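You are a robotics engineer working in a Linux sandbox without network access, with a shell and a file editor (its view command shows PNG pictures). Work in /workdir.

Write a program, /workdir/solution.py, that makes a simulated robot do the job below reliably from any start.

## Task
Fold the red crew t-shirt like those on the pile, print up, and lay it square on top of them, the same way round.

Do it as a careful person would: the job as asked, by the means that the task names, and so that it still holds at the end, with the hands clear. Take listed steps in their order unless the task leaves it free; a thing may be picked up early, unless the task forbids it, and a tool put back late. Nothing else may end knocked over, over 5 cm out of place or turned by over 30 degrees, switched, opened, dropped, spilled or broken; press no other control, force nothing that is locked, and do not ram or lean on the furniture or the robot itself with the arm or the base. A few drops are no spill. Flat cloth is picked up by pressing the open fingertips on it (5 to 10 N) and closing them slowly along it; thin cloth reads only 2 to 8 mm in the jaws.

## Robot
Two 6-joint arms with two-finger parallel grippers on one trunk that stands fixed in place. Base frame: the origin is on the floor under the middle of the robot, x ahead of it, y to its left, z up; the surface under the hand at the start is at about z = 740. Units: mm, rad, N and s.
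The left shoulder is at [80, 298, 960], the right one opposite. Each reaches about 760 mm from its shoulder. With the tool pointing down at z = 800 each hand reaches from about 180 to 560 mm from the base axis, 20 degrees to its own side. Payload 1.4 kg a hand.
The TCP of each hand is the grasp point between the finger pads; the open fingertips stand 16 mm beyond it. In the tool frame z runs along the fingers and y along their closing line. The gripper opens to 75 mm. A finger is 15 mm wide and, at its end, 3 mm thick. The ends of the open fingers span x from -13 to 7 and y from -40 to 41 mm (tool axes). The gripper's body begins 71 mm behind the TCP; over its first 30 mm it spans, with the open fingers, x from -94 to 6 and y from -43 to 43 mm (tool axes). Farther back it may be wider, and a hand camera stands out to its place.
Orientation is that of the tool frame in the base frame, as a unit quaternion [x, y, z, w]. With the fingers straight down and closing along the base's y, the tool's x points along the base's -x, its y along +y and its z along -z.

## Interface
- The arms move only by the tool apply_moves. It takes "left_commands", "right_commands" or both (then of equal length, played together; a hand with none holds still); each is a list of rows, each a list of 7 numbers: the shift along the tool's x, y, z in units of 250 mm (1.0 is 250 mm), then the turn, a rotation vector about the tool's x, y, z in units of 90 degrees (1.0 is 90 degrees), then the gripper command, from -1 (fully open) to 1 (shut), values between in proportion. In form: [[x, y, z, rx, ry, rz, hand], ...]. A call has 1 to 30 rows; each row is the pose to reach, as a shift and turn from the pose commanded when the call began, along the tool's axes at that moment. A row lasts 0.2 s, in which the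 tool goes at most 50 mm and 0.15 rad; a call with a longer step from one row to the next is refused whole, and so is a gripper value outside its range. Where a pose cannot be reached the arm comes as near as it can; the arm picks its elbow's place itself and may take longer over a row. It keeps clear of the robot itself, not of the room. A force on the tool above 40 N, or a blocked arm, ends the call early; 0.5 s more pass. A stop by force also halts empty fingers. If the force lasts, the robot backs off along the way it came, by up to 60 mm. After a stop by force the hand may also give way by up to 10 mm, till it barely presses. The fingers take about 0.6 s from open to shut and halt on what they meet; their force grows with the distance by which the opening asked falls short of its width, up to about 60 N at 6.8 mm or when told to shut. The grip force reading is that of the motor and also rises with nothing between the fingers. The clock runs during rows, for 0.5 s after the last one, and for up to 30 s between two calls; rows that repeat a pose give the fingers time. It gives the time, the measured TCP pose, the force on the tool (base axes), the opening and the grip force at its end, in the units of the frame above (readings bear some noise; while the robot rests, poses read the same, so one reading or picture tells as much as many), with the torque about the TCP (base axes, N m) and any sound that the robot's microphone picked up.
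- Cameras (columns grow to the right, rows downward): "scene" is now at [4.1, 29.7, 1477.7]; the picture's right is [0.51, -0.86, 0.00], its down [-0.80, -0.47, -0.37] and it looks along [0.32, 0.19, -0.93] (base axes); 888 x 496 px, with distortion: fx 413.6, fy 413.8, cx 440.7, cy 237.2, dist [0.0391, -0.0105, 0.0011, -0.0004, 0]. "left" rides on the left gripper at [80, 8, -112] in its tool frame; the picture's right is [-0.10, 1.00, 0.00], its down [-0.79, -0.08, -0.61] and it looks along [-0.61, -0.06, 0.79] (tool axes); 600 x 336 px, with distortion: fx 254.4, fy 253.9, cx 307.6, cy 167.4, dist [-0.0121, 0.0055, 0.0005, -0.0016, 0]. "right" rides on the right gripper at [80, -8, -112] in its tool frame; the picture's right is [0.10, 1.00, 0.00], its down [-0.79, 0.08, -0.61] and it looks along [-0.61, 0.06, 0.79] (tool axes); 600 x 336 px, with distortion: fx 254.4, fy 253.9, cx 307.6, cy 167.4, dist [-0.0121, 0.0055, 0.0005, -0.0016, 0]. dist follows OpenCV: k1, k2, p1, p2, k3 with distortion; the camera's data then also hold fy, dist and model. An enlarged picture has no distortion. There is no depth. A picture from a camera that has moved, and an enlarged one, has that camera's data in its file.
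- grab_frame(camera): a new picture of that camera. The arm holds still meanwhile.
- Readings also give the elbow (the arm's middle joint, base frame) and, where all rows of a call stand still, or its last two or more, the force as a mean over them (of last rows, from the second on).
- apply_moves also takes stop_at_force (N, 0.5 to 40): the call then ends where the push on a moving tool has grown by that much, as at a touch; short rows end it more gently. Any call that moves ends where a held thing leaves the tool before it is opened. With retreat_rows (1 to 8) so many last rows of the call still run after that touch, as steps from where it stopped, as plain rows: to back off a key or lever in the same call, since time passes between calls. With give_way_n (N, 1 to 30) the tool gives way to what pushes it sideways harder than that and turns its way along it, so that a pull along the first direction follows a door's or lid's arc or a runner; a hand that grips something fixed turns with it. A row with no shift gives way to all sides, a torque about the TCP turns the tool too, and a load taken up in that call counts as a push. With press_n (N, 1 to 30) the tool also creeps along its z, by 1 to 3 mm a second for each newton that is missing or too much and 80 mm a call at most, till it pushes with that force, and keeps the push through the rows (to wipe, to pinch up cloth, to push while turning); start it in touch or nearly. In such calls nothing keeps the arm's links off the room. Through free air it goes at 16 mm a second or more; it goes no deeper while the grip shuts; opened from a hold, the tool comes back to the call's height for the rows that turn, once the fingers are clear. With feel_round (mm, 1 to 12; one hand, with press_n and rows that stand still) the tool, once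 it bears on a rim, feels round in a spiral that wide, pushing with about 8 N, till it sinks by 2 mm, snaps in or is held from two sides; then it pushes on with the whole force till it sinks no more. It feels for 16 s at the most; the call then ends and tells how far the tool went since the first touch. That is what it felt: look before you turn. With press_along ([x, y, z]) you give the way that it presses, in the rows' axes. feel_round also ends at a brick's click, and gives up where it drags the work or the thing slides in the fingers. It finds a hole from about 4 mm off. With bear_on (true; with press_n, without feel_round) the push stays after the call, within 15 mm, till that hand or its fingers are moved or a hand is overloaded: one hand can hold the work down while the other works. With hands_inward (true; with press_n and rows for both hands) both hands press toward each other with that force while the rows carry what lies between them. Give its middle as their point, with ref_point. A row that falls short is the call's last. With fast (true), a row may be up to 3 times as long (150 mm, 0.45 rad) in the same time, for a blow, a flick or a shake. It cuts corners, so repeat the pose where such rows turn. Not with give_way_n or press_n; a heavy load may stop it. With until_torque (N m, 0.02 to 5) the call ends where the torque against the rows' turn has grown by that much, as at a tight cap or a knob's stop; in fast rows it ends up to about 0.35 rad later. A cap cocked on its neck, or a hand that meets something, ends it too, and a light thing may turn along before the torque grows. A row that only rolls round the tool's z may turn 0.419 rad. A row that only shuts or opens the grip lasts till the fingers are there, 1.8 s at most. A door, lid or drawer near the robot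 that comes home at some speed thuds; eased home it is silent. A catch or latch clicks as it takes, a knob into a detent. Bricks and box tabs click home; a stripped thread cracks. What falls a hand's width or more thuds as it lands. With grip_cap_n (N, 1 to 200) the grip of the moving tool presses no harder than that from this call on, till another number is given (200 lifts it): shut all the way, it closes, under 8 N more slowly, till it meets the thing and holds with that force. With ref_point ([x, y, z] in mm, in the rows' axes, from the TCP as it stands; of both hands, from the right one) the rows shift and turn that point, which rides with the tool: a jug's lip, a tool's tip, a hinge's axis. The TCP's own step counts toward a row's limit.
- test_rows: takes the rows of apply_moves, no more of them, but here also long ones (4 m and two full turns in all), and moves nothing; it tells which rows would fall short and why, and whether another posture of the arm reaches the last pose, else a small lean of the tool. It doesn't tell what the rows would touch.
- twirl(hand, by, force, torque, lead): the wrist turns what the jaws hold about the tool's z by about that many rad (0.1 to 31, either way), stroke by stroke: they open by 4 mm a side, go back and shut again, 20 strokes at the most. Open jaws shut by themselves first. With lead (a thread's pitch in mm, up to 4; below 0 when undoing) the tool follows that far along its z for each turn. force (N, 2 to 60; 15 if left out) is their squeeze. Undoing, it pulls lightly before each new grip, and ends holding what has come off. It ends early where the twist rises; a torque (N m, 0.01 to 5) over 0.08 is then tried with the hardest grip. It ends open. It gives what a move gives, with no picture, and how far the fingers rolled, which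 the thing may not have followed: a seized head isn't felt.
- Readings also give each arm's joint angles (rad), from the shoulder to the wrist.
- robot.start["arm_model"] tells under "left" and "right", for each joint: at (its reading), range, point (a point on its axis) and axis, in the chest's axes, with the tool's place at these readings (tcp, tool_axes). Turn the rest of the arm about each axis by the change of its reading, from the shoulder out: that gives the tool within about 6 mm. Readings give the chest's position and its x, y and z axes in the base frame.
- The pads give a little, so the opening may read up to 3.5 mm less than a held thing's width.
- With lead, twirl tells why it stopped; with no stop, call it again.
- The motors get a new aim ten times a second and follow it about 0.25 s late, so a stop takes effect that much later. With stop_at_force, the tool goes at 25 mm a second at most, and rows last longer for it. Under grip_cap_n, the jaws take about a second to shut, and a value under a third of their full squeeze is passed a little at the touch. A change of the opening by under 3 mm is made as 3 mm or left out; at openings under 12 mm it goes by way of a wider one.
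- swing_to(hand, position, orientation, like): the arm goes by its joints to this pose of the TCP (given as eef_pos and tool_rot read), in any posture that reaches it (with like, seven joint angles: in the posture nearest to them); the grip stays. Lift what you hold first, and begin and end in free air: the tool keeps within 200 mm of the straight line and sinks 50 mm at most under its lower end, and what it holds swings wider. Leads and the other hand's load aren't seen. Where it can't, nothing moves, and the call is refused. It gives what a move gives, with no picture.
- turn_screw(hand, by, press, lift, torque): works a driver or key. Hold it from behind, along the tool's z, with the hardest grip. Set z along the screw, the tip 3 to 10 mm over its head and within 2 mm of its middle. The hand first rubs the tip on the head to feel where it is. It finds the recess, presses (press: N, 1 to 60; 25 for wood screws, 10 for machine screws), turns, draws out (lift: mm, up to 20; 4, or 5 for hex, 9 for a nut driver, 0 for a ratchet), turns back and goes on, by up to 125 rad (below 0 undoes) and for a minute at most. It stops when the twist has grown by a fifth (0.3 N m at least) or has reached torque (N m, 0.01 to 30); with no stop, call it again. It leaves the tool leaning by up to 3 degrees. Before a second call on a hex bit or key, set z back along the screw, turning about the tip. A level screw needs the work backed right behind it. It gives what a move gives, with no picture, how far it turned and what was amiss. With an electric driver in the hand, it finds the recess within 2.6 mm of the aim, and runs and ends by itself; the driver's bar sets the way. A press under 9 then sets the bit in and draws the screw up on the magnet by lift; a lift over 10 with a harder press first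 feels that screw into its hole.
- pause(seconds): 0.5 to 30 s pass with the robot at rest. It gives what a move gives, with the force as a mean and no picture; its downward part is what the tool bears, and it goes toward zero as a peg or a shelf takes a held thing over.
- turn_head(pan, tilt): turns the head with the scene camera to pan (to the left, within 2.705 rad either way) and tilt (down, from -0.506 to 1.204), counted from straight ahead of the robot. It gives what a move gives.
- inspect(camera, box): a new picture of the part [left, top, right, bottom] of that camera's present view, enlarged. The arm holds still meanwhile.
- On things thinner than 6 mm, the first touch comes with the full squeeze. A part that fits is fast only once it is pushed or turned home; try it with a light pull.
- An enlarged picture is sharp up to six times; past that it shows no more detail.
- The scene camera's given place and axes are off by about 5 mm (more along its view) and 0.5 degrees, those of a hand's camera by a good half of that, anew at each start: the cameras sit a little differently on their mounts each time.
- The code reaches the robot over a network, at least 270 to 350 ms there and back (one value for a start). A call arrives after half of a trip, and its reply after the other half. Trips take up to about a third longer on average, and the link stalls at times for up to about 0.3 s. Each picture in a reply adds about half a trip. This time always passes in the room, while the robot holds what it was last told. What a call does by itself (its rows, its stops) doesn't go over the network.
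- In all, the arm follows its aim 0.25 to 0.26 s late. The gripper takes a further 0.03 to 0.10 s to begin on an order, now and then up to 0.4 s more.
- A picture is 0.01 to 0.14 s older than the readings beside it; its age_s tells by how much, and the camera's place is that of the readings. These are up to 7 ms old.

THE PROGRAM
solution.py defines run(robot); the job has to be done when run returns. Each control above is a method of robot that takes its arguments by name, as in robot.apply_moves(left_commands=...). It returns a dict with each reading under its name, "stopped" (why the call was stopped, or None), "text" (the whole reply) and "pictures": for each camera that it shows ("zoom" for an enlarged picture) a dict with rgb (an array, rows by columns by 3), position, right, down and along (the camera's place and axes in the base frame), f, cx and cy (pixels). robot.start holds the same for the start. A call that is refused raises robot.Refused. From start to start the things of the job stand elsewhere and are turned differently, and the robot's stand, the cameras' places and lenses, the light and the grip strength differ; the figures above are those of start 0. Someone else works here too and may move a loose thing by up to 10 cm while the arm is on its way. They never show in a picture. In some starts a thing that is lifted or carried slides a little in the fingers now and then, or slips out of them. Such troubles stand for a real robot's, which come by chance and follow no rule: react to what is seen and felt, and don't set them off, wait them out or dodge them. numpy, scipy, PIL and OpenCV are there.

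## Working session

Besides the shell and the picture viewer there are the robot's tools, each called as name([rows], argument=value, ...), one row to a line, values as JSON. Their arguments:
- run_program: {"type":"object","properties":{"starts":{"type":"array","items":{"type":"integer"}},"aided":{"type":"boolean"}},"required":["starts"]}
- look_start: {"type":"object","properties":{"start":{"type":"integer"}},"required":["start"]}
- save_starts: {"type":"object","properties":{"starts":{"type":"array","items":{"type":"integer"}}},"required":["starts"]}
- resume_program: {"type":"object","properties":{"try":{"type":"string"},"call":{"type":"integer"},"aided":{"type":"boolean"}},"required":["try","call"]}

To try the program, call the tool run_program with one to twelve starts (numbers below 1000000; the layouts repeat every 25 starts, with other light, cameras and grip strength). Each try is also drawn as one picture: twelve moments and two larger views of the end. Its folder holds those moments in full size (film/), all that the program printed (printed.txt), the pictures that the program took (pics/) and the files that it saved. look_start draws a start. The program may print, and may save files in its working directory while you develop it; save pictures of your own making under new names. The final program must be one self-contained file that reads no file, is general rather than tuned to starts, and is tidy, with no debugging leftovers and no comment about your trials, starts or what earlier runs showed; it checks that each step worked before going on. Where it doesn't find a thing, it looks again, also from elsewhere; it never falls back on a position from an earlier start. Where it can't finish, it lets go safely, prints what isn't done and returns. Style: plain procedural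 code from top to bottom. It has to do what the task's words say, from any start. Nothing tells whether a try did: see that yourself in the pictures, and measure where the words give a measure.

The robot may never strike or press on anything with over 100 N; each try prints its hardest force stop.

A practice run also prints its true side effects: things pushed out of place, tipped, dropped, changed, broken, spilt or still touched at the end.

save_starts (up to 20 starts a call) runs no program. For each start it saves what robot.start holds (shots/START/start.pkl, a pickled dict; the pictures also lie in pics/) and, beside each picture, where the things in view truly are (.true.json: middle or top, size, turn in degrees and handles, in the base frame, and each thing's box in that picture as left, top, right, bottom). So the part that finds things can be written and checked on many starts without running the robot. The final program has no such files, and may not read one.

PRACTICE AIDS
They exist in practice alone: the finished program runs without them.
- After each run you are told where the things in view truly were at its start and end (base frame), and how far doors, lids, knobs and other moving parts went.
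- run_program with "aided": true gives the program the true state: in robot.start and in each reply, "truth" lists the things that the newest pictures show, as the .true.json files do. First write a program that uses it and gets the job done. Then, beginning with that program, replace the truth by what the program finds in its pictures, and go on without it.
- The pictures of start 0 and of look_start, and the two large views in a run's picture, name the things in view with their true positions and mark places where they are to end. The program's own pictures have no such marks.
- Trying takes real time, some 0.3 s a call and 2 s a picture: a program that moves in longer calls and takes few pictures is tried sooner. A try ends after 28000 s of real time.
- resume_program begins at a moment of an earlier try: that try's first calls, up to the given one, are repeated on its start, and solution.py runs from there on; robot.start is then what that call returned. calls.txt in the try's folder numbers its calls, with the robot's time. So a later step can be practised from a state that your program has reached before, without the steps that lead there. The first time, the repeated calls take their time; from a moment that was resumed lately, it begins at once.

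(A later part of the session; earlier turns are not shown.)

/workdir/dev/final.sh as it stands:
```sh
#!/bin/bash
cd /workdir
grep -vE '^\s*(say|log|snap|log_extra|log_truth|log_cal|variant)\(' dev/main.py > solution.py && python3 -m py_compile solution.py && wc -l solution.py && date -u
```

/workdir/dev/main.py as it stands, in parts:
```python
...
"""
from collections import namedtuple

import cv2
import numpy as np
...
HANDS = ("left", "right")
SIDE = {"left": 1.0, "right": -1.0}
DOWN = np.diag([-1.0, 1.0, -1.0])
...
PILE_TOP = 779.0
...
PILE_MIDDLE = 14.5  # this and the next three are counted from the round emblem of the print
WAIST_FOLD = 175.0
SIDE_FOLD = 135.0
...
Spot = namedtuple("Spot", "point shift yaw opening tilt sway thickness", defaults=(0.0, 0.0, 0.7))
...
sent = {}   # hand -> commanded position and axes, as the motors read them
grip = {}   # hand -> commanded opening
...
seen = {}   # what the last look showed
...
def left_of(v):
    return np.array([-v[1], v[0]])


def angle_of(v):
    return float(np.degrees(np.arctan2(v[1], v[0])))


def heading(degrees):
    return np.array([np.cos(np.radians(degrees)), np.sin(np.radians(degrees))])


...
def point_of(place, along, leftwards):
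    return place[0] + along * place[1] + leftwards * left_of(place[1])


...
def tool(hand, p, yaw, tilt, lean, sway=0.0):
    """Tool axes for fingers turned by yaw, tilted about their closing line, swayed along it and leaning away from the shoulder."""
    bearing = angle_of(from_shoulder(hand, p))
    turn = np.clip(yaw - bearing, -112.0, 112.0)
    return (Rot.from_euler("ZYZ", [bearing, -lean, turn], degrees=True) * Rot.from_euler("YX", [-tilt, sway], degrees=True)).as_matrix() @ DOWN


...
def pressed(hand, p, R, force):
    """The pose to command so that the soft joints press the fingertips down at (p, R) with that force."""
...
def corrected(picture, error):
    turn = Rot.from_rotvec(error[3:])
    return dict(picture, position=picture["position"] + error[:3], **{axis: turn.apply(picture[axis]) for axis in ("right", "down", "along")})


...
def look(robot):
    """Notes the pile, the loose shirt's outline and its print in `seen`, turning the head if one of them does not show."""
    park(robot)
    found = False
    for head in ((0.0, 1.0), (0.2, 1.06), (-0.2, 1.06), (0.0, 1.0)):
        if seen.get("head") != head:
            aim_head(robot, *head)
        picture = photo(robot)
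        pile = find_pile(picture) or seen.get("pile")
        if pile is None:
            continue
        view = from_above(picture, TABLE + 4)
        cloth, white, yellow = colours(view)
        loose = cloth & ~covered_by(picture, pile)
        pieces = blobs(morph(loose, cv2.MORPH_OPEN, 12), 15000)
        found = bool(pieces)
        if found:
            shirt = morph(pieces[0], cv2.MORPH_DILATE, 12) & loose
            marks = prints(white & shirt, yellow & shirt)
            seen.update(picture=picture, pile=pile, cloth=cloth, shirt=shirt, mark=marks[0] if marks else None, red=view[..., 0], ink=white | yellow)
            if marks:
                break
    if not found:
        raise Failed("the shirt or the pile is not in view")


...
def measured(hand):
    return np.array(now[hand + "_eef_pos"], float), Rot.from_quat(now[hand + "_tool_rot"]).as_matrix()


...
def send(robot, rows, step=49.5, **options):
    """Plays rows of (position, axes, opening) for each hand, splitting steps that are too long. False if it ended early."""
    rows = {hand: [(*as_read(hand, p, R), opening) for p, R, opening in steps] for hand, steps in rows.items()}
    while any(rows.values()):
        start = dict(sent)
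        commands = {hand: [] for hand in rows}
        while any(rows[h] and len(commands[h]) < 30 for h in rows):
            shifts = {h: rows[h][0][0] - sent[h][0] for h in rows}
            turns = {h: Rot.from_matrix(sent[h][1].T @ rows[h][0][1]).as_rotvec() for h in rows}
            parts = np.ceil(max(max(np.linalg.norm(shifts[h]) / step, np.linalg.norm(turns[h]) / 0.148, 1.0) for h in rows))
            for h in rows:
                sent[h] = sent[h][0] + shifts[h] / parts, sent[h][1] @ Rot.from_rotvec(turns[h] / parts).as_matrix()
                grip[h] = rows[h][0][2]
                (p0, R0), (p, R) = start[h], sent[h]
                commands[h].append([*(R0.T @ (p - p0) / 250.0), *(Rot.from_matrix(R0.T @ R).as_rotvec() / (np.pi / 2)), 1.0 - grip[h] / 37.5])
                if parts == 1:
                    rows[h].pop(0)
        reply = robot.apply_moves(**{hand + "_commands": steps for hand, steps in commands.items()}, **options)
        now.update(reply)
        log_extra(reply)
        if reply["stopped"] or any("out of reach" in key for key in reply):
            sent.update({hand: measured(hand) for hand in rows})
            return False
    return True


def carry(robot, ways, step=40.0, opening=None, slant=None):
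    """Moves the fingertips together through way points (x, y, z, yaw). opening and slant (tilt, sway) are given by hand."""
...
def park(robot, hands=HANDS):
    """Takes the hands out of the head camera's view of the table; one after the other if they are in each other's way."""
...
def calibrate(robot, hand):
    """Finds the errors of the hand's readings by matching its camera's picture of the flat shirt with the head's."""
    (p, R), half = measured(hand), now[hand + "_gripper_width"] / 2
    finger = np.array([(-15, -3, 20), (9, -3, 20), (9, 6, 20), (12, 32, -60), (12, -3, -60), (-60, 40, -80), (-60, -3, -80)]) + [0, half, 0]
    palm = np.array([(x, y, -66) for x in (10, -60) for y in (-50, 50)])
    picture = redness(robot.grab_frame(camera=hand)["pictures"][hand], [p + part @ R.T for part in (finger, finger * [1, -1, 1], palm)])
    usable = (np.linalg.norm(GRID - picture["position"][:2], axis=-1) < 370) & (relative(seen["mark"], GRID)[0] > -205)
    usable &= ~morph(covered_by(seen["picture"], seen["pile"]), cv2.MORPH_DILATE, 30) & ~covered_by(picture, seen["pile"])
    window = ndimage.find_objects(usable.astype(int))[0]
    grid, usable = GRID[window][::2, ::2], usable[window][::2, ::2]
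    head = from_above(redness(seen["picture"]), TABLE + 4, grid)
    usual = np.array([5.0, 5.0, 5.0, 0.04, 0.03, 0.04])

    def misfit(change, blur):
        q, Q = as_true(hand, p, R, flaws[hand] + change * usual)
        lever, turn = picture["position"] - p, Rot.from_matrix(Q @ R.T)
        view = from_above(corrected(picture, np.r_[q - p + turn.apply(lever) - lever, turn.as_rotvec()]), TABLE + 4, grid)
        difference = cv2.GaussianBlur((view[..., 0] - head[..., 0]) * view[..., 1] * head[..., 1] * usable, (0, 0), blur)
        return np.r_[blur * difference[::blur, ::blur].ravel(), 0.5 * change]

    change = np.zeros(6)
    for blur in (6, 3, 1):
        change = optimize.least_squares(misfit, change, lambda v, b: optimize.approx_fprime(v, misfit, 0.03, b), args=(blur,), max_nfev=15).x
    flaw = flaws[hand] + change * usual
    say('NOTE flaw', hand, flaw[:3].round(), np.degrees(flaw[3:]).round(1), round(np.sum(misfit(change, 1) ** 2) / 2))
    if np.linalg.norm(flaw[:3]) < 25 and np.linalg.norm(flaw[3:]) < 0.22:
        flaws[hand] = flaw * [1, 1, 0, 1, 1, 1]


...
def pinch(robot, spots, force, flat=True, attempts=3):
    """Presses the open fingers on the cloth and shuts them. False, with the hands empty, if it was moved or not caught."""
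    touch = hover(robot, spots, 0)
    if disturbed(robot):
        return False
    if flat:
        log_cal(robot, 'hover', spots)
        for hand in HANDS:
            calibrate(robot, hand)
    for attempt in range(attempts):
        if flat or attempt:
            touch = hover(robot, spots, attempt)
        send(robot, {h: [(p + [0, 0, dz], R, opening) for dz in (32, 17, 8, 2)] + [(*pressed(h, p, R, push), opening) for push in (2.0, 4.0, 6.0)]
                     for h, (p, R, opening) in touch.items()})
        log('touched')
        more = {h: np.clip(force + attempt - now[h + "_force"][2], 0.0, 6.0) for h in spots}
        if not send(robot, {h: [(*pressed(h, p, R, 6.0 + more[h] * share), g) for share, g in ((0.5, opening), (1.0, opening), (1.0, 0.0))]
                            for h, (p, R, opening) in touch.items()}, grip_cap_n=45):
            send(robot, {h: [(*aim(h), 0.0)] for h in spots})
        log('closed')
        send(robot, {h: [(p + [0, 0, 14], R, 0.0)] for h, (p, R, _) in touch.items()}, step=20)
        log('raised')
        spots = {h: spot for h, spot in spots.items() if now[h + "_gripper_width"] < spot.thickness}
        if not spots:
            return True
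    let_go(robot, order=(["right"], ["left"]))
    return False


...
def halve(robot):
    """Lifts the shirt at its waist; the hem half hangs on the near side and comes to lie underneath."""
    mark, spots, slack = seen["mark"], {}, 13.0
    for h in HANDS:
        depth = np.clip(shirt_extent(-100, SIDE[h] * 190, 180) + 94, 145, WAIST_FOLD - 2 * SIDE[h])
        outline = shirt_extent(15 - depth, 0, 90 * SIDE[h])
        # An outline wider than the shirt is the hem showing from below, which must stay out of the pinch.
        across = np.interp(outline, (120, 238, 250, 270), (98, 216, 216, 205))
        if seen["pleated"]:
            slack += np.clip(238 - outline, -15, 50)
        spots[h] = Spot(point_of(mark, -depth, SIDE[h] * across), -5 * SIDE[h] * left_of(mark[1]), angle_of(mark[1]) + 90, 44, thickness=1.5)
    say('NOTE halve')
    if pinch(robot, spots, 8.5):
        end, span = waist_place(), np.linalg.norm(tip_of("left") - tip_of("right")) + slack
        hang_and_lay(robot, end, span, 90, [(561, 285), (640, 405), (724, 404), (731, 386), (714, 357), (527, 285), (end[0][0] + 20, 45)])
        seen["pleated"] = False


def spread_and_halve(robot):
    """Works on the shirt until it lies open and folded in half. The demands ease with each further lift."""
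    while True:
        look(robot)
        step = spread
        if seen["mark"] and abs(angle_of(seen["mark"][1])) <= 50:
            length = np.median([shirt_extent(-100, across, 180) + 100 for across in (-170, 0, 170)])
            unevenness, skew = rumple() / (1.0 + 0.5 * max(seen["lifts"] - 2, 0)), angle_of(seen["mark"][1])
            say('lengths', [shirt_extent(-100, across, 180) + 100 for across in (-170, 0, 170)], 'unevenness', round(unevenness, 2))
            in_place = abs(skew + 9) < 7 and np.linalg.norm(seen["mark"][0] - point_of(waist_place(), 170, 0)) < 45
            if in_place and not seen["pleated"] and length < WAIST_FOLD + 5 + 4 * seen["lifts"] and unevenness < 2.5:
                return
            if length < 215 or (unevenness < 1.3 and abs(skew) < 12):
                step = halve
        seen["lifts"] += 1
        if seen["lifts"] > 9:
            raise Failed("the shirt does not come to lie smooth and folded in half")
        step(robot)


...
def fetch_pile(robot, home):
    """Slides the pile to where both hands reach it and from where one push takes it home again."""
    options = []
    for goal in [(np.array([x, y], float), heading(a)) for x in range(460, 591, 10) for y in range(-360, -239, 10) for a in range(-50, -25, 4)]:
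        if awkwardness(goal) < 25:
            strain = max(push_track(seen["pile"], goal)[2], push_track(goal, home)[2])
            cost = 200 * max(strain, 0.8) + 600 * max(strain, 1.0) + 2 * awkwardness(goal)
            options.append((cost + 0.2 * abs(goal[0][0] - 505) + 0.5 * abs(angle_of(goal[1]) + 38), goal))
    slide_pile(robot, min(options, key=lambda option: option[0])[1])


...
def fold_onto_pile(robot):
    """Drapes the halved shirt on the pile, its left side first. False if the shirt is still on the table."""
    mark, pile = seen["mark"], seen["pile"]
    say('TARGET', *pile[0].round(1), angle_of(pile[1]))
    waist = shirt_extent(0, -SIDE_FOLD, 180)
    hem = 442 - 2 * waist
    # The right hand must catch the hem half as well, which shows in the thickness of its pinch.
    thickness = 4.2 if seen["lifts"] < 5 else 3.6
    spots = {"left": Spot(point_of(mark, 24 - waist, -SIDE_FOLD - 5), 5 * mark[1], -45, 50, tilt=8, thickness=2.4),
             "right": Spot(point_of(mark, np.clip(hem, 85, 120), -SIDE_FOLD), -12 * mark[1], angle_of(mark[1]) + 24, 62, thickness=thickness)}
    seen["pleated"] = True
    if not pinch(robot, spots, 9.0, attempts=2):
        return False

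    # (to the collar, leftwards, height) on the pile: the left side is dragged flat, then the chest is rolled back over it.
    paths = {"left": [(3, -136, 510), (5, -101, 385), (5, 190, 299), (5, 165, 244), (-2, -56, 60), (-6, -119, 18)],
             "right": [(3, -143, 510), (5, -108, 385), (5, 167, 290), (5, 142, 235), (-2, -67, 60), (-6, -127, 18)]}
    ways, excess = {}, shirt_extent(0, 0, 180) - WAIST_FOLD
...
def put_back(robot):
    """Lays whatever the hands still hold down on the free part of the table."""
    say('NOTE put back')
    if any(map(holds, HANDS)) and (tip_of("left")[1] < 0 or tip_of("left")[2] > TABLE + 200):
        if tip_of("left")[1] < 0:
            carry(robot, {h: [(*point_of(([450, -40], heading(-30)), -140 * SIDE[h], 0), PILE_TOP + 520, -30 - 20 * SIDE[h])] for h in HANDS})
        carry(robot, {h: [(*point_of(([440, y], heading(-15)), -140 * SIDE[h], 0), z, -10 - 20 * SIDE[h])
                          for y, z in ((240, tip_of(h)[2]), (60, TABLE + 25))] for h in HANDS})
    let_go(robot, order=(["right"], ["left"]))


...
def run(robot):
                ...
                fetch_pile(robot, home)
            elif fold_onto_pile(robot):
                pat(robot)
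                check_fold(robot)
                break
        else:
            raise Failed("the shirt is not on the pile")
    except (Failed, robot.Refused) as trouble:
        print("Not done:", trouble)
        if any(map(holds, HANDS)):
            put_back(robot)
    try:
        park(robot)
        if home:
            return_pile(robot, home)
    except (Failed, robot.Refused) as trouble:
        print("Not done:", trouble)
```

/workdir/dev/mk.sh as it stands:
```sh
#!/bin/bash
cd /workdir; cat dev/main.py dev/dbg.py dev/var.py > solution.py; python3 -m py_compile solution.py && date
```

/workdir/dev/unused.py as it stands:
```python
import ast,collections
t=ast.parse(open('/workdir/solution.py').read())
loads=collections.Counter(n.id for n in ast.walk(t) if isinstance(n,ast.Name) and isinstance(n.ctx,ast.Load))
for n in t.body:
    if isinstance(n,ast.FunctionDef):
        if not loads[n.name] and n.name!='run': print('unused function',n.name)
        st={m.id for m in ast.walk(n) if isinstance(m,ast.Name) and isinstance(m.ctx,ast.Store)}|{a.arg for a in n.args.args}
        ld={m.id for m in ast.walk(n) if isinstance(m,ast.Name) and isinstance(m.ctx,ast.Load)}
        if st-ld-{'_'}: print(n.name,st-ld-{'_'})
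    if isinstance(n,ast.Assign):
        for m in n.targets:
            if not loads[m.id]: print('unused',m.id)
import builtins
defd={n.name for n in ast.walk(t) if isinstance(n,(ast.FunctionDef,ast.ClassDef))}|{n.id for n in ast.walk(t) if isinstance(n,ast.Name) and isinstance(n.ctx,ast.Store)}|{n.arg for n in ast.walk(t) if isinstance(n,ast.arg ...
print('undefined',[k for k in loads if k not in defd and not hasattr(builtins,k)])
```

View /tmp/a.png

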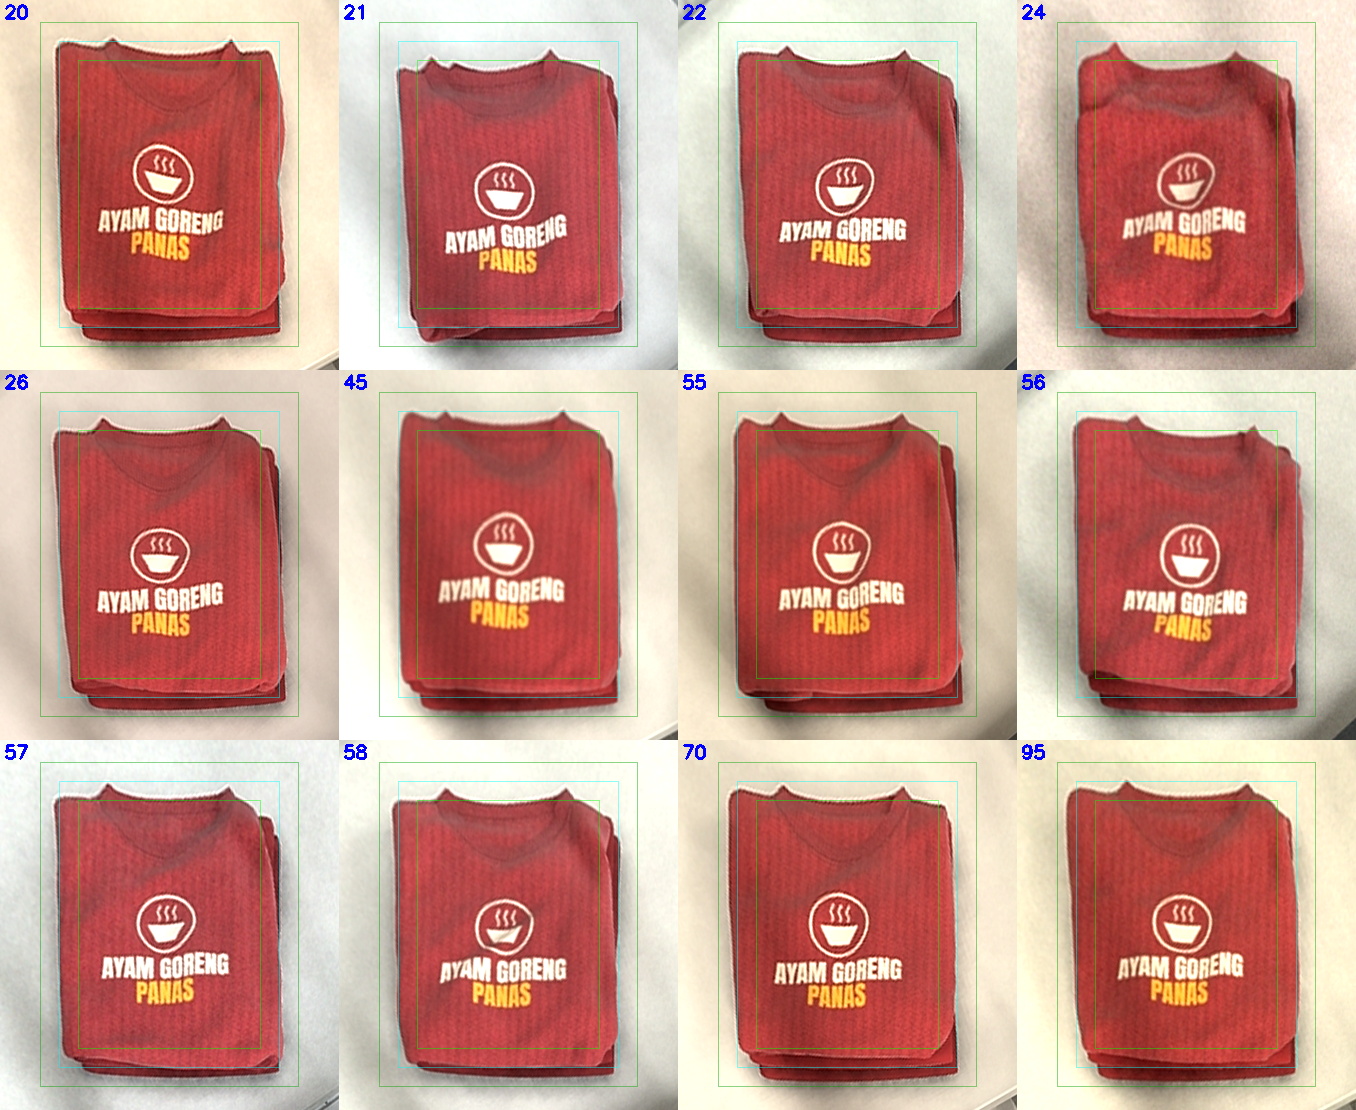

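```bash
cd /workdir && for s in 21 24; do echo == $s; grep -E "camera|flaw|^pile" runs/029_start$s/log.txt; sed -n '/TARGET/,/NOTE check/p' runs/029_start$s/log.txt | cut -c1-250; done; for d in runs/029_start* runs/026_start*; do echo -n "${d##*/} "; grep -E "TARGET" $d/log.txt | cut -c1-26 | tr '\n' ' '; grep -B6 TARGET $d/log.txt | grep "769\], yaw" | tail -1 | cut -c10-50| tr '\n' ' '; grep flaw $d/log.txt | tail -2 | cut -c10- | tr '\n' ' '; grep "NOTE check" $d/log.txt | cut -c11-28; done; python3 - <<'EOF'
import cv2,glob,numpy as np
rows=[]
for s in (21,24):
    fs=sorted(glob.glob(f'/workdir/runs/029_start{s}/pics/*_scene.png'))[-2:]
    rows.append(np.hstack([cv2.resize(cv2.imread(f)[40:340,380:720],None,fx=2,fy=2,interpolation=cv2.INTER_CUBIC) for f in fs]))
cv2.imwrite('/tmp/a.png',np.vstack(rows))
EOF
```

```text
== 21
camera [ 157.94  422.    890.    155.94 -409.    890.  ] [ 0.6  -0.46 -1.01 -0.77 -0.46  0.17] 1.221774730055728
pile (([ 501.34, -340.86]), -14.111061317511751) 11.727098037394716
pile (([ 501.3 , -340.82]), -14.033420522376343) 11.710207777427282
NOTE flaw left [4. 3. 1.] [-1.7 -0.4 -0.5] 6
NOTE flaw right [ 3.  1. -3.] [0.5 0.3 2.5] 0
pile (([ 501.43, -340.86]), -13.916271312277685) 12.093660992555467
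pile (([ 529.16, -264.14]), -38.72713266738278) 3.978982409457516
NOTE flaw left [ 9. -5. -5.] [-0.8 -0.2  0.9] 4
NOTE flaw right [ 5.  1. -5.] [0.4 1.8 2.8] 2
TARGET 529.2 -264.1 -38.72713266738278
pinch left [274. 111.] -45 -45 8
pinch right [519.  77.] 15 15 28
[106s/1187] hover | l (268,119,817) e(2,1,3) F(4,-3,-1) w50.2 g0 | r (503,72,815) e(-3,-4,-2) F(-8,-7,-0) w61.9 g0
   truth {centre: [422, 227, 747], corners: [[485, -61, 758], [555, 507, 750], [301, 490, 756], [233, 10, 749]], top_z: 774, own_corners: [[566, 457, 744], [534, -14, 742], [411, -29, 741], [525, 475, 741]], neck: [610, 199, 742]}
   truth {centre: [530, -268, 769], yaw: -128}
   truth {centre: [521, -270, 749], yaw: -127}
disturbed 0.0
NOTE flaw left [ 9. -5. -5.] [-0.8 -0.2  0.9] 4
NOTE flaw right [ 5.  1. -5.] [0.4 1.8 2.8] 2
pinch left [274. 111.] -45 -45 8
pinch right [519.  77.] 15 15 26
[110s/1197] hover | l (260,124,814) e(-1,2,-0) F(1,-1,-1) w50.2 g0 | r (501,76,820) e(-2,-1,3) F(-5,-5,-1) w61.9 g0
[112s/1229] touched | l (260,124,759) e(6,-5,9) F(-1,0,7) w49.8 g0 | r (500,78,764) e(11,10,34) F(-8,-6,8) w61.9 g0
[118s/1427] closed | l (266,128,758) e(14,-3,11) F(0,0,10) w4.2 g18 | r (502,79,763) e(17,14,40) F(-2,-2,8) w6.1 g14
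[120s/1471] raised | l (266,124,772) e(4,2,-2) F(-1,1,-2) w3.8 g19 | r (497,77,771) e(-6,-0,-5) F(6,8,-1) w4.6 g50
[128s/1770] hanging | l (325,-249,1261) e(14,5,-20) F(4,-5,0) w3.8 g18 | r (499,-429,1285) e(-8,10,-8) F(1,2,5) w4.6 g50
   truth {centre: [442, -357, 1105], corners: [[596, -486, 1088], [596, -486, 1088], [375, -216, 910], [285, -326, 1239]], top_z: 1299, own_corners: [[557, -435, 906], [539, -442, 1205], [445, -415, 1092], [525, -349, 810]], neck: [565, -478, 1162]}
   truth {centre: [498, -252, 792], corners: [[553, -446, 795], [718, -246, 798], [435, -52, 792], [311, -237, 794]], top_z: 824, own_corners: [[602, -318, 784], [534, -351, 798], [578, -254, 790], [495, -342, 780]], neck: [656, -345, 781]}
   truth {centre: [530, -268, 769], yaw: -128}
   truth {centre: [521, -270, 749], yaw: -127}
[138s/2255] down | l (326,-240,821) e(11,-3,14) F(3,-2,1) w3.8 g18 | r (518,-410,812) e(1,14,1) F(5,0,-0) w4.6 g50
[152s/2473] released | l (110,559,999) e(0,0,0) F(0,-4,-2) w29.6 g0 | r (113,-561,999) e(0,-0,0) F(0,1,-1) w30.4 g0
[177s/2940] patted | l (109,559,999) e(-1,0,1) F(1,-1,0) w29.6 g0 | r (116,-561,1000) e(0,0,0) F(-1,4,-4) w55.5 g0
   truth {centre: [499, -252, 791], corners: [[556, -451, 782], [721, -240, 795], [436, -52, 788], [307, -262, 804]], top_z: 815, own_corners: [[603, -318, 782], [540, -348, 797], [579, -254, 790], [495, -342, 780]], neck: [658, -342, 781]}
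NOTE check [-11.   5.] 7 [ 175. -201.  146. -148.]
== 24
camera [ 161.38  426.5   890.    163.67 -394.    890.  ] [-0.39 -1.2   0.4  -1.73  0.35 -0.79] 2.7535159999932004
pile (([ 518.74, -504.18]), 8.152180849670469) 11.76909979543575
pile (([ 518.74, -504.14]), 8.513738300819876) 12.407277055045416
NOTE flaw left [-1. -1. -1.] [0.4 0.9 1.2] 1
NOTE flaw right [2. 1. 0.] [ 0.2 -0.4  1.3] 2
pile (([ 518.76, -504.28]), 8.296753428581056) 11.95407633877656
pile (([ 529.14, -296.51]), -38.391599421482816) 2.6531597357517103
NOTE flaw left [ 6. -1. -1.] [ 2.9  0.1 -0.2] 2
NOTE flaw right [ 5.  1. -5.] [0.  0.8 2.2] 1
TARGET 529.1 -296.5 -38.391599421482816
pinch left [267. 105.] -45 -45 8
pinch right [506.  71.] 15 15 24
[110s/1219] hover | l (267,108,820) e(2,-1,5) F(-0,0,1) w49.7 g0 | r (493,67,821) e(-2,-1,4) F(-6,-6,-1) w61.9 g0
   truth {centre: [424, 217, 747], corners: [[464, -87, 746], [552, 498, 752], [317, 482, 746], [230, 8, 742]], top_z: 767, own_corners: [[600, 421, 742], [475, -23, 742], [451, -30, 741], [525, 453, 741]], neck: [612, 189, 742]}
   truth {centre: [530, -300, 769], yaw: -128}
   truth {centre: [523, -304, 749], yaw: -127}
disturbed 0.0
NOTE flaw left [ 6. -1. -1.] [ 2.9  0.1 -0.2] 2
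NOTE flaw right [ 5.  1. -5.] [0.  0.8 2.2] 1
pinch left [267. 105.] -45 -45 4
pinch right [506.  71.] 15 15 24
[114s/1230] hover | l (259,97,821) e(-0,-1,5) F(-1,1,0) w49.7 g0 | r (489,67,816) e(-1,-2,-1) F(6,5,-1) w61.9 g0
[117s/1258] touched | l (256,96,762) e(3,-8,11) F(0,-1,3) w49.7 g0 | r (488,68,764) e(11,9,33) F(-6,-5,6) w61.9 g0
[120s/1355] closed | l (263,100,761) e(16,-9,18) F(2,1,10) w3.6 g46 | r (486,70,763) e(16,16,45) F(0,-0,10) w6.8 g38
[121s/1412] raised | l (265,93,780) e(6,-5,4) F(3,-1,-3) w3.6 g46 | r (483,69,771) e(-7,0,-4) F(-4,-3,-1) w5.8 g45
[130s/1658] hanging | l (314,-285,1284) e(20,0,-17) F(8,-11,5) w3.6 g45 | r (486,-449,1281) e(-12,16,-10) F(0,2,6) w5.0 g41
   truth {centre: [443, -399, 1112], corners: [[578, -527, 1120], [594, -525, 1108], [323, -286, 1264], [287, -345, 1233]], top_z: 1305, own_corners: [[568, -518, 940], [521, -487, 1185], [432, -427, 1099], [529, -404, 824]], neck: [562, -515, 1179]}
   truth {centre: [508, -287, 794], corners: [[548, -483, 786], [713, -283, 805], [465, -102, 802], [325, -309, 803]], top_z: 832, own_corners: [[639, -349, 781], [548, -390, 791], [561, -264, 789], [540, -367, 784]], neck: [657, -384, 781]}
   truth {centre: [530, -300, 769], yaw: -128}
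   truth {centre: [523, -304, 749], yaw: -127}
[140s/2078] down | l (319,-293,839) e(14,-9,21) F(6,-10,0) w3.6 g45 | r (503,-432,808) e(-4,17,-3) F(3,1,1) w5.0 g41
[155s/2332] released | l (105,574,1000) e(0,0,0) F(0,-1,1) w30.6 g0 | r (115,-558,1000) e(0,-0,0) F(-0,0,-1) w29.9 g0
[180s/2792] patted | l (105,574,1000) e(-0,-0,0) F(0,-1,-0) w30.6 g0 | r (112,-561,1000) e(0,0,0) F(0,3,-2) w54.7 g0
   truth {centre: [508, -286, 793], corners: [[550, -486, 781], [714, -282, 803], [467, -99, 793], [315, -305, 806]], top_z: 820, own_corners: [[640, -349, 781], [549, -388, 792], [561, -264, 789], [540, -367, 785]], neck: [658, -384, 781]}
NOTE check [9. 1.] 4 [ 186. -199.  146. -154.]
029_start20 TARGET 554.5 -231.7 -28.92  left [10.  1. -5.] [-0.   0.7 -0.1] 4  right [ 3.  1. -2.] [ 1.5  0.9 -0.8] 4  [9. 8.] -2 [ 194.
029_start21 TARGET 529.2 -264.1 -38.72  left [ 9. -5. -5.] [-0.8 -0.2  0.9] 4  right [ 5.  1. -5.] [0.4 1.8 2.8] 2  [-11.   5.] 7 [ 1
029_start22 TARGET 497.0 -282.4 -42.27  left [7. 4. 1.] [ 0.8 -1.8  2.6] 3  right [ 9.  2. -7.] [-1.1  2.4 -1.3] 1  [-0.  3.] 1 [ 181
029_start24 TARGET 529.1 -296.5 -38.39  left [ 6. -1. -1.] [ 2.9  0.1 -0.2] 2  right [ 5.  1. -5.] [0.  0.8 2.2] 1  [9. 1.] 4 [ 186. 
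029_start26 TARGET 552.4 -297.4 -41.67  left [10.  2.  2.] [ 3.3  0.3 -2.2] 2  right [ 1.  5. -5.] [-1.9  1.8 -3. ] 1  [-1. 12.] 4 [ 180
029_start45 TARGET 555.4 -236.9 -28.53  left [  7.  -1. -10.] [-1.3 -0.6  0. ] 4  right [ 5.  6. -7.] [ 1.2  2.  -1.9] 2  [10.  6.] -1 [ 18
029_start55 TARGET 500.1 -270.1 -40.76  left [ 4.  3. -3.] [ 2.2  1.4 -5. ] 2  right [ 5.  1. -8.] [ 2.4  2.3 -0. ] 1  [1. 8.] 3 [ 186. 
029_start56 TARGET 486.8 -272.4 -43.38  left [ 9.  0. -4.] [1.9 0.4 1.9] 3  right [ 5. -0. -4.] [0.3 0.4 3.4] 1  [-6. -4.] -2 [ 18
029_start57 TARGET 510.4 -288.1 -36.23  left [ 8.  2. -4.] [ 0.6 -0.2 -0.4] 4  right [ 2.  1. -6.] [-1.5  1.8  1.6] 3  [1. 4.] 2 [ 185. 
029_start58 TARGET 509.9 -281.4 -34.61  left [ 8. -1.  1.] [2.1 3.  0.6] 2  right [ 8. -1. -6.] [ 0.6  1.6 -1.9] 1  [-3.  6.] 1 [ 178
029_start70 TARGET 552.5 -231.5 -29.97  left [ 4.  2. -4.] [-1.4 -0.6  0.5] 2  right [ 2. -2. -3.] [ 0.5  1.4 -1.9] 3  [-4. 11.] 2 [ 182
029_start95 TARGET 554.6 -231.6 -28.22  left [ 9. -0. -7.] [-0.9  0.4 -0.3] 4  right [ 5.  2. -5.] [ 0.3  2.2 -1.6] 2  [0. 6.] 1 [ 189. 
026_start100 TARGET 555.5 -236.6 -27.82  left [ 8.  2. -3.] [ 1.   1.1 -0.5] 2  right [ 3.  1. -4.] [ 2.3 -0.1  4.8] 1  [10.  3.] 2 [ 196
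026_start18 TARGET 527.2 -307.8 -41.62  left [11.  3. -2.] [3.9 0.  0.4] 2  right [-0.  2. -9.] [-3.1  2.5  2.3] 2  [4. 9.] 2 [ 189. 
026_start26 TARGET 551.7 -297.4 -39.69  left [ 8. -1. -2.] [ 2.7 -1.  -3.3] 2  right [ 1.  5. -2.] [-1.5  0.8 -1.7] 3  [ 0. 10.] 5 [ 188
026_start39 TARGET 465.5 -216.2 -28.15  left [2. 1. 2.] [-0.6 -1.7  1.4] 4  right [-3.  1. -3.] [6.4 0.5 0.2] 1  [ 8. -7.] -1 [ 18
026_start41 TARGET 505.8 -267.0 -38.60  left [ 2.  3. -4.] [-2.3 -1.1 -1.8] 3  right [ 0.  2. -6.] [2.5 1.8 4.1] 2  [2. 6.] 1 [ 188. 
026_start43 TARGET 525.5 -300.2 -37.76  left [13.  1. -4.] [4.  1.4 1.5] 4  right [-2.  3. -4.] [-2.3  1.1  2.9] 3  [-3. 10.] 2 [ 184
026_start44 TARGET 496.4 -278.4 -40.48  left [ 6.  1. -0.] [-0.   0.3  2.9] 2  right [ 3.  2. -7.] [-0.4  0.9 -0.7] 2  [-11.   8.] 2 [ 1
026_start51 TARGET 543.3 -288.5 -38.25  left [ 9.  2. -2.] [ 2.7 -0.8 -3.4] 7  right [ 5.  5. -7.] [-1.5  1.5 -2.9] 3  [ 1. 10.] 1 [ 179
026_start52 TARGET 468.9 -230.5 -24.97  left [ 4.  4. -3.] [-2.3 -1.9 -1.8] 1  right [ 5. -0. -5.] [0.6 0.3 1.9] 1  [ 0. -2.] 1 [ 186
026_start53 TARGET 495.9 -284.1 -41.47  left [ 8.  1. -4.] [-2.7 -1.1 -2.6] 2  right [ 5.  2. -8.] [-1.6  1.8 -1.3] 1  [-8.  6.] 2 [ 182
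026_start65 TARGET 490.9 -267.7 -36.17  left [14. -2. -9.] [ 3.9 -0.3  0.7] 4  right [ 6. -2. -4.] [ 0.3  0.8 -0.9] 4  [ 1. -0.] 3 [ 185
026_start67 TARGET 553.8 -291.0 -38.73  left [ 3. -2. -4.] [-1.7 -0.8  1.4] 3  right [ 7.  5. -5.] [ 0.3  2.2 -4.8] 1  [2. 6.] 1 [ 185. 
```

View /tmp/a.png

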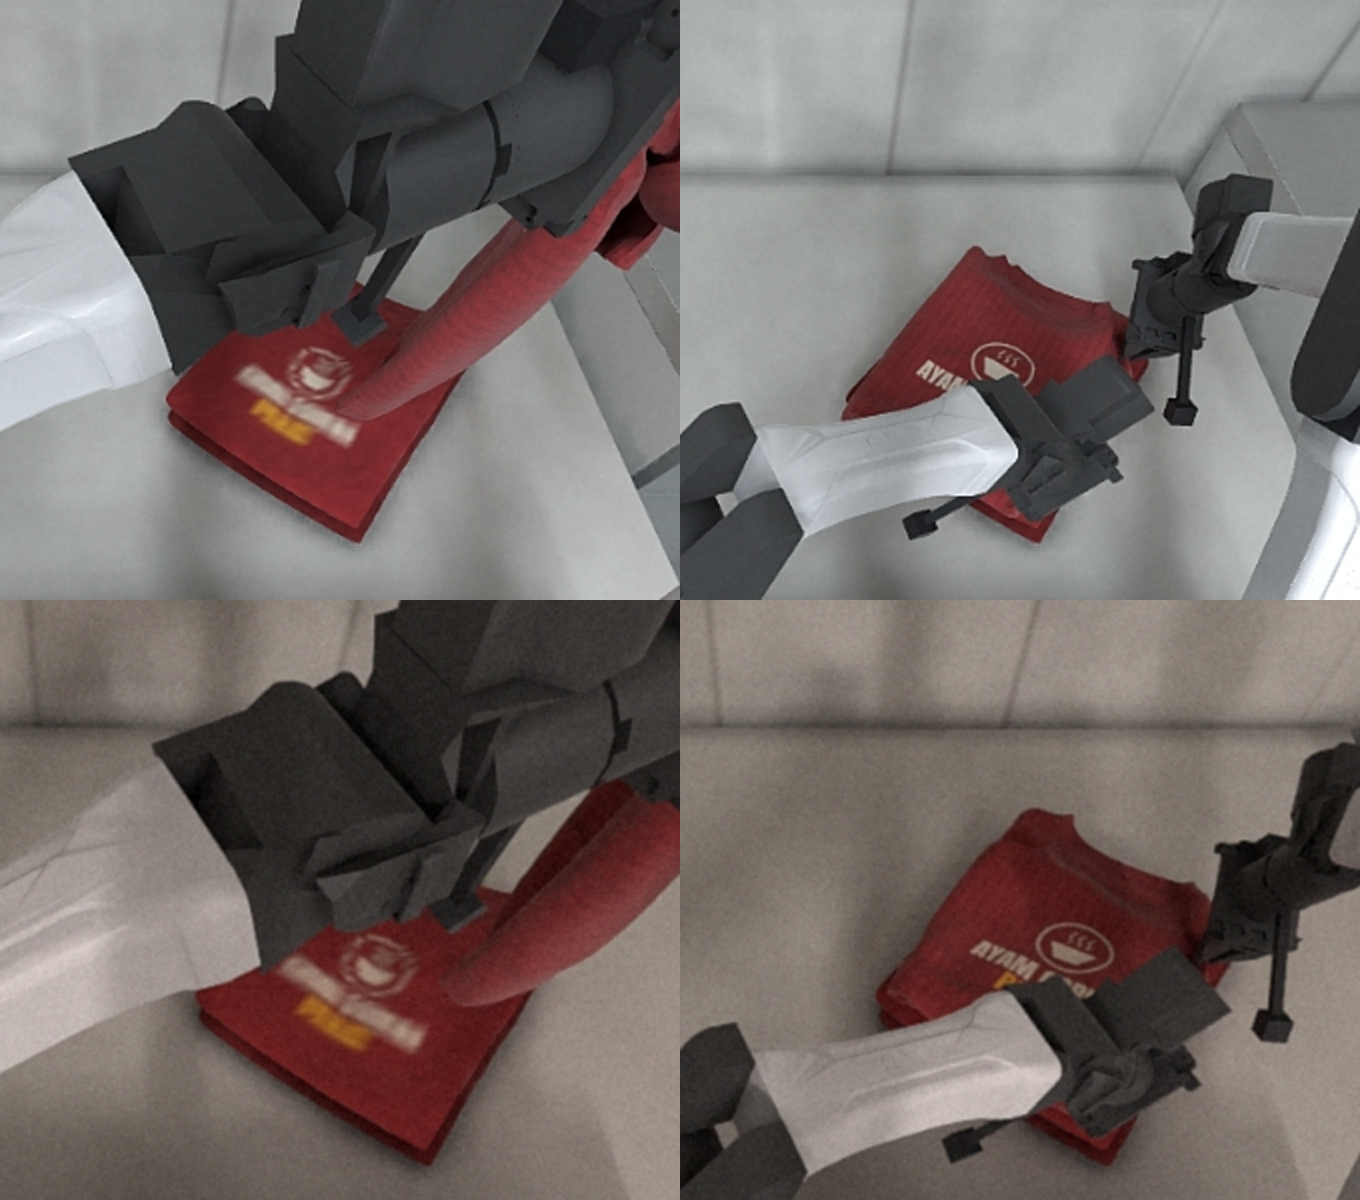

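```bash
cd /workdir && cp dev/main.py dev/main29.py && python3 - <<'EOF'
s=open('dev/main.py').read()
def rep(a,b):
    global s
    assert s.count(a)==1,a
    s=s.replace(a,b)
rep('WAIST_FOLD = 175.0','WAIST_FOLD = 174.0')
rep('WAIST_FOLD - 2 * SIDE[h])','WAIST_FOLD - SIDE[h])')
rep('length < WAIST_FOLD + 5 + 4','length < WAIST_FOLD + 6 + 4')
rep('''        print("Not done:", trouble)
        if any(map(holds, HANDS)):
            put_back(robot)
    try:
        park(robot)''','''        print("Not done:", trouble)
        sent.update({hand: measured(hand) for hand in HANDS})
    try:
        if any(map(holds, HANDS)):
            put_back(robot)
        park(robot)''')
rep('''    return (Rot.from_euler("ZYZ", [bearing, -lean, turn], degrees=True) * Rot.from_euler("YX", [-tilt, sway], degrees=True)).as_matrix() @ DOWN''',
'''    axes = Rot.from_euler("ZYZ", [bearing, -lean, turn], degrees=True) * Rot.from_euler("YX", [-tilt, sway], degrees=True)
    return axes.as_matrix() @ DOWN''')
rep('''    turn = Rot.from_rotvec(error[3:])
    return dict(picture, position=picture["position"] + error[:3], **{axis: turn.apply(picture[axis]) for axis in ("right", "down", "along")})''',
'''    axes = {axis: Rot.from_rotvec(error[3:]).apply(picture[axis]) for axis in ("right", "down", "along")}
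    return dict(picture, position=picture["position"] + error[:3], **axes)''')
rep('''            seen.update(picture=picture, pile=pile, cloth=cloth, shirt=shirt, mark=marks[0] if marks else None, red=view[..., 0], ink=white | yellow)
''','''            seen.update(picture=picture, pile=pile, cloth=cloth, shirt=shirt, red=view[..., 0], ink=white | yellow,
                        mark=marks[0] if marks else None)
''')
rep('''                commands[h].append([*(R0.T @ (p - p0) / 250.0), *(Rot.from_matrix(R0.T @ R).as_rotvec() / (np.pi / 2)), 1.0 - grip[h] / 37.5])''',
'''                shift, turn = R0.T @ (p - p0), Rot.from_matrix(R0.T @ R).as_rotvec()
                commands[h].append([*(shift / 250.0), *(turn / (np.pi / 2)), 1.0 - grip[h] / 37.5])''')
rep('''        change = optimize.least_squares(misfit, change, lambda v, b: optimize.approx_fprime(v, misfit, 0.03, b), args=(blur,), max_nfev=15).x''',
'''        change = optimize.least_squares(misfit, change, lambda v, b: optimize.approx_fprime(v, misfit, 0.03, b),
                                        args=(blur,), max_nfev=15).x''')
rep('''        send(robot, {h: [(p + [0, 0, dz], R, opening) for dz in (32, 17, 8, 2)] + [(*pressed(h, p, R, push), opening) for push in (2.0, 4.0, 6.0)]
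                     for h, (p, R, opening) in touch.items()})''',
'''        send(robot, {h: [(p + [0, 0, dz], R, opening) for dz in (32, 17, 8, 2)]
                     + [(*pressed(h, p, R, push), opening) for push in (2.0, 4.0, 6.0)] for h, (p, R, opening) in touch.items()})''')
rep('''    for goal in [(np.array([x, y], float), heading(a)) for x in range(460, 591, 10) for y in range(-360, -239, 10) for a in range(-50, -25, 4)]:
''','''    for x, y, degrees in product(range(460, 591, 10), range(-360, -239, 10), range(-50, -25, 4)):
        goal = np.array([x, y], float), heading(degrees)
''')
rep('''0.2 * abs(goal[0][0] - 505) + 0.5 * abs(angle_of(goal[1]) + 38)''','''0.2 * abs(x - 505) + 0.5 * abs(degrees + 38)''')
rep('from collections import namedtuple\n','from collections import namedtuple\nfrom itertools import product\n')
rep('''    hem = 442 - 2 * waist
''','''    hem = np.clip(442 - 2 * waist, 85, 120)
''')
rep('point_of(mark, np.clip(hem, 85, 120), -SIDE_FOLD)','point_of(mark, hem, -SIDE_FOLD)')
rep('''            carry(robot, {h: [(*point_of(([450, -40], heading(-30)), -140 * SIDE[h], 0), PILE_TOP + 520, -30 - 20 * SIDE[h])] for h in HANDS})''',
'''            carry(robot, {h: [(*point_of(([450, -40], heading(-30)), -140 * SIDE[h], 0), PILE_TOP + 520, -30 - 20 * SIDE[h])]
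                          for h in HANDS})''')
open('dev/main.py','w').write(s)
EOF
bash dev/mk.sh; PI=0.06 python3 dev/t8.py 11 2>&1 | grep -v skim | tail -14 | cut -c1-200; bash dev/final.sh; python3 dev/unused.py; awk '{ if (length($0)>140) print FNR": "length($0) }' solution.py; grep -nE "say|log_|snap|variant|truth|open\(" solution.py; grep -n "#" solution.py | cut -c1-160; tail -36 solution.py
```

```text
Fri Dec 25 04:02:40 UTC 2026
rumple [427.07200267 180.82534552] -5 creases 1264.0 shoulders 166.0 neck 194.0 seams 245.0
lengths [159.0, 163.0, 162.0] unevenness 0.42
TARGET 516.7 -270.3 -37.44407482738615
pinch left [280.  53.] -45 -45 8
pinch right [535.  36.] 19 19 22
disturbed 0.0
pinch left [280.  53.] -45 -45 8
pinch right [535.  36.] 19 19 22
NOTE check [-29. -17.] 5 [ 177. -202.  157. -160.]
disturbed 0.0
NOTE level 717.7 0 527
NOTE slid [-14. -52.] 9
cpu 5.6903815269470215
start 11 time 191.40000000000006
878 solution.py
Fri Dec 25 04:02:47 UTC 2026
undefined ['trouble']
641: 141
23:BOARD = np.array([[160.0, 411.5, 890.0], [160.0, -411.5, 890.0]])  # front corners of the board that carries the arms
29:PILE_MIDDLE = 14.5  # this and the next three are counted from the round emblem of the print
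37:# A pinch: where, the shift for each new attempt, the fingers' yaw, opening, tilt and sway, and how thick the cloth must read in them.
40:now = {}    # the newest readings
41:sent = {}   # hand -> commanded position and axes, as the motors read them
42:grip = {}   # hand -> commanded opening
43:flaws = {}  # hand -> errors of its readings: a shift, then pitch, sway and roll in rad
44:seen = {}   # what the last look showed
51:# ---------------------------------------------------------------- geometry
193:# ---------------------------------------------------------------- seeing
408:# ---------------------------------------------------------------- moving
583:# ---------------------------------------------------------------- spreading and halving
610:        # A bunched hem is taken along in the right hand, so that it does not come to lie under the waist.
637:        # An outline wider than the shirt is the hem showing from below, which must stay out of the pinch.
667:# ---------------------------------------------------------------- sliding the pile
678:    # The pile turns by the push's lever over the square of its radius of gyration for each mm that it slides.
695:    # An outstretched arm sags, and it rises as it draws in.
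765:            # A mere nudge is aimed short, lest the pile go past its place and against the robot.
773:# ---------------------------------------------------------------- folding the sides
780:    # The right hand must catch the hem half as well, which shows in the thickness of its pinch.
788:    # (to the collar, leftwards, height) on the pile: the left side is dragged flat, then the chest is rolled back over it.
847:# ---------------------------------------------------------------- the job
    if np.abs(along).max() > PILE_HALF_LENGTH + 40 or np.abs(across).max() > PILE_HALF_WIDTH + 25:
        raise Failed("the shirt lies folded on the pile, but stands out beyond it")


# ---------------------------------------------------------------- the job

def run(robot):
    now.update(robot.start)
    seen.clear()
    seen.update(lifts=0, pleated=False)
    for hand in HANDS:
        sent[hand], grip[hand], flaws[hand] = measured(hand), 75.0, np.zeros(6)
    home = None
    try:
        for _ in range(8):
            spread_and_halve(robot)
            if awkwardness(seen["pile"]) > 45:
                home = home or seen["pile"]
                fetch_pile(robot, home)
            elif fold_onto_pile(robot):
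                pat(robot)
                check_fold(robot)
                break
        else:
            raise Failed("the shirt is not on the pile")
    except (Failed, robot.Refused) as trouble:
        print("Not done:", trouble)
        sent.update({hand: measured(hand) for hand in HANDS})
    try:
        if any(map(holds, HANDS)):
            put_back(robot)
        park(robot)
        if home:
            return_pile(robot, home)
    except (Failed, robot.Refused) as trouble:
        print("Not done:", trouble)
```

```bash
cd /workdir && python3 - <<'EOF'
s=open('dev/main.py').read()
a='''        spots[h] = Spot(point_of(mark, -depth, SIDE[h] * across), -5 * SIDE[h] * left_of(mark[1]), angle_of(mark[1]) + 90, 44, thickness=1.5)'''
assert s.count(a)==1
s=s.replace(a,'''        point = point_of(mark, -depth, SIDE[h] * across)
        spots[h] = Spot(point, -5 * SIDE[h] * left_of(mark[1]), angle_of(mark[1]) + 90, 44, thickness=1.5)''')
open('dev/main.py','w').write(s)
EOF
bash dev/mk.sh; PI=0.06 python3 dev/t8.py 11 2>&1 | tail -2; bash dev/final.sh; python3 dev/unused.py; cp solution.py dev/final30.py
```

```text
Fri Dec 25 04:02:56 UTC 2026
cpu 5.301796913146973
start 11 time 191.40000000000006
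879 solution.py
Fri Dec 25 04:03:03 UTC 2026
undefined ['trouble']
```

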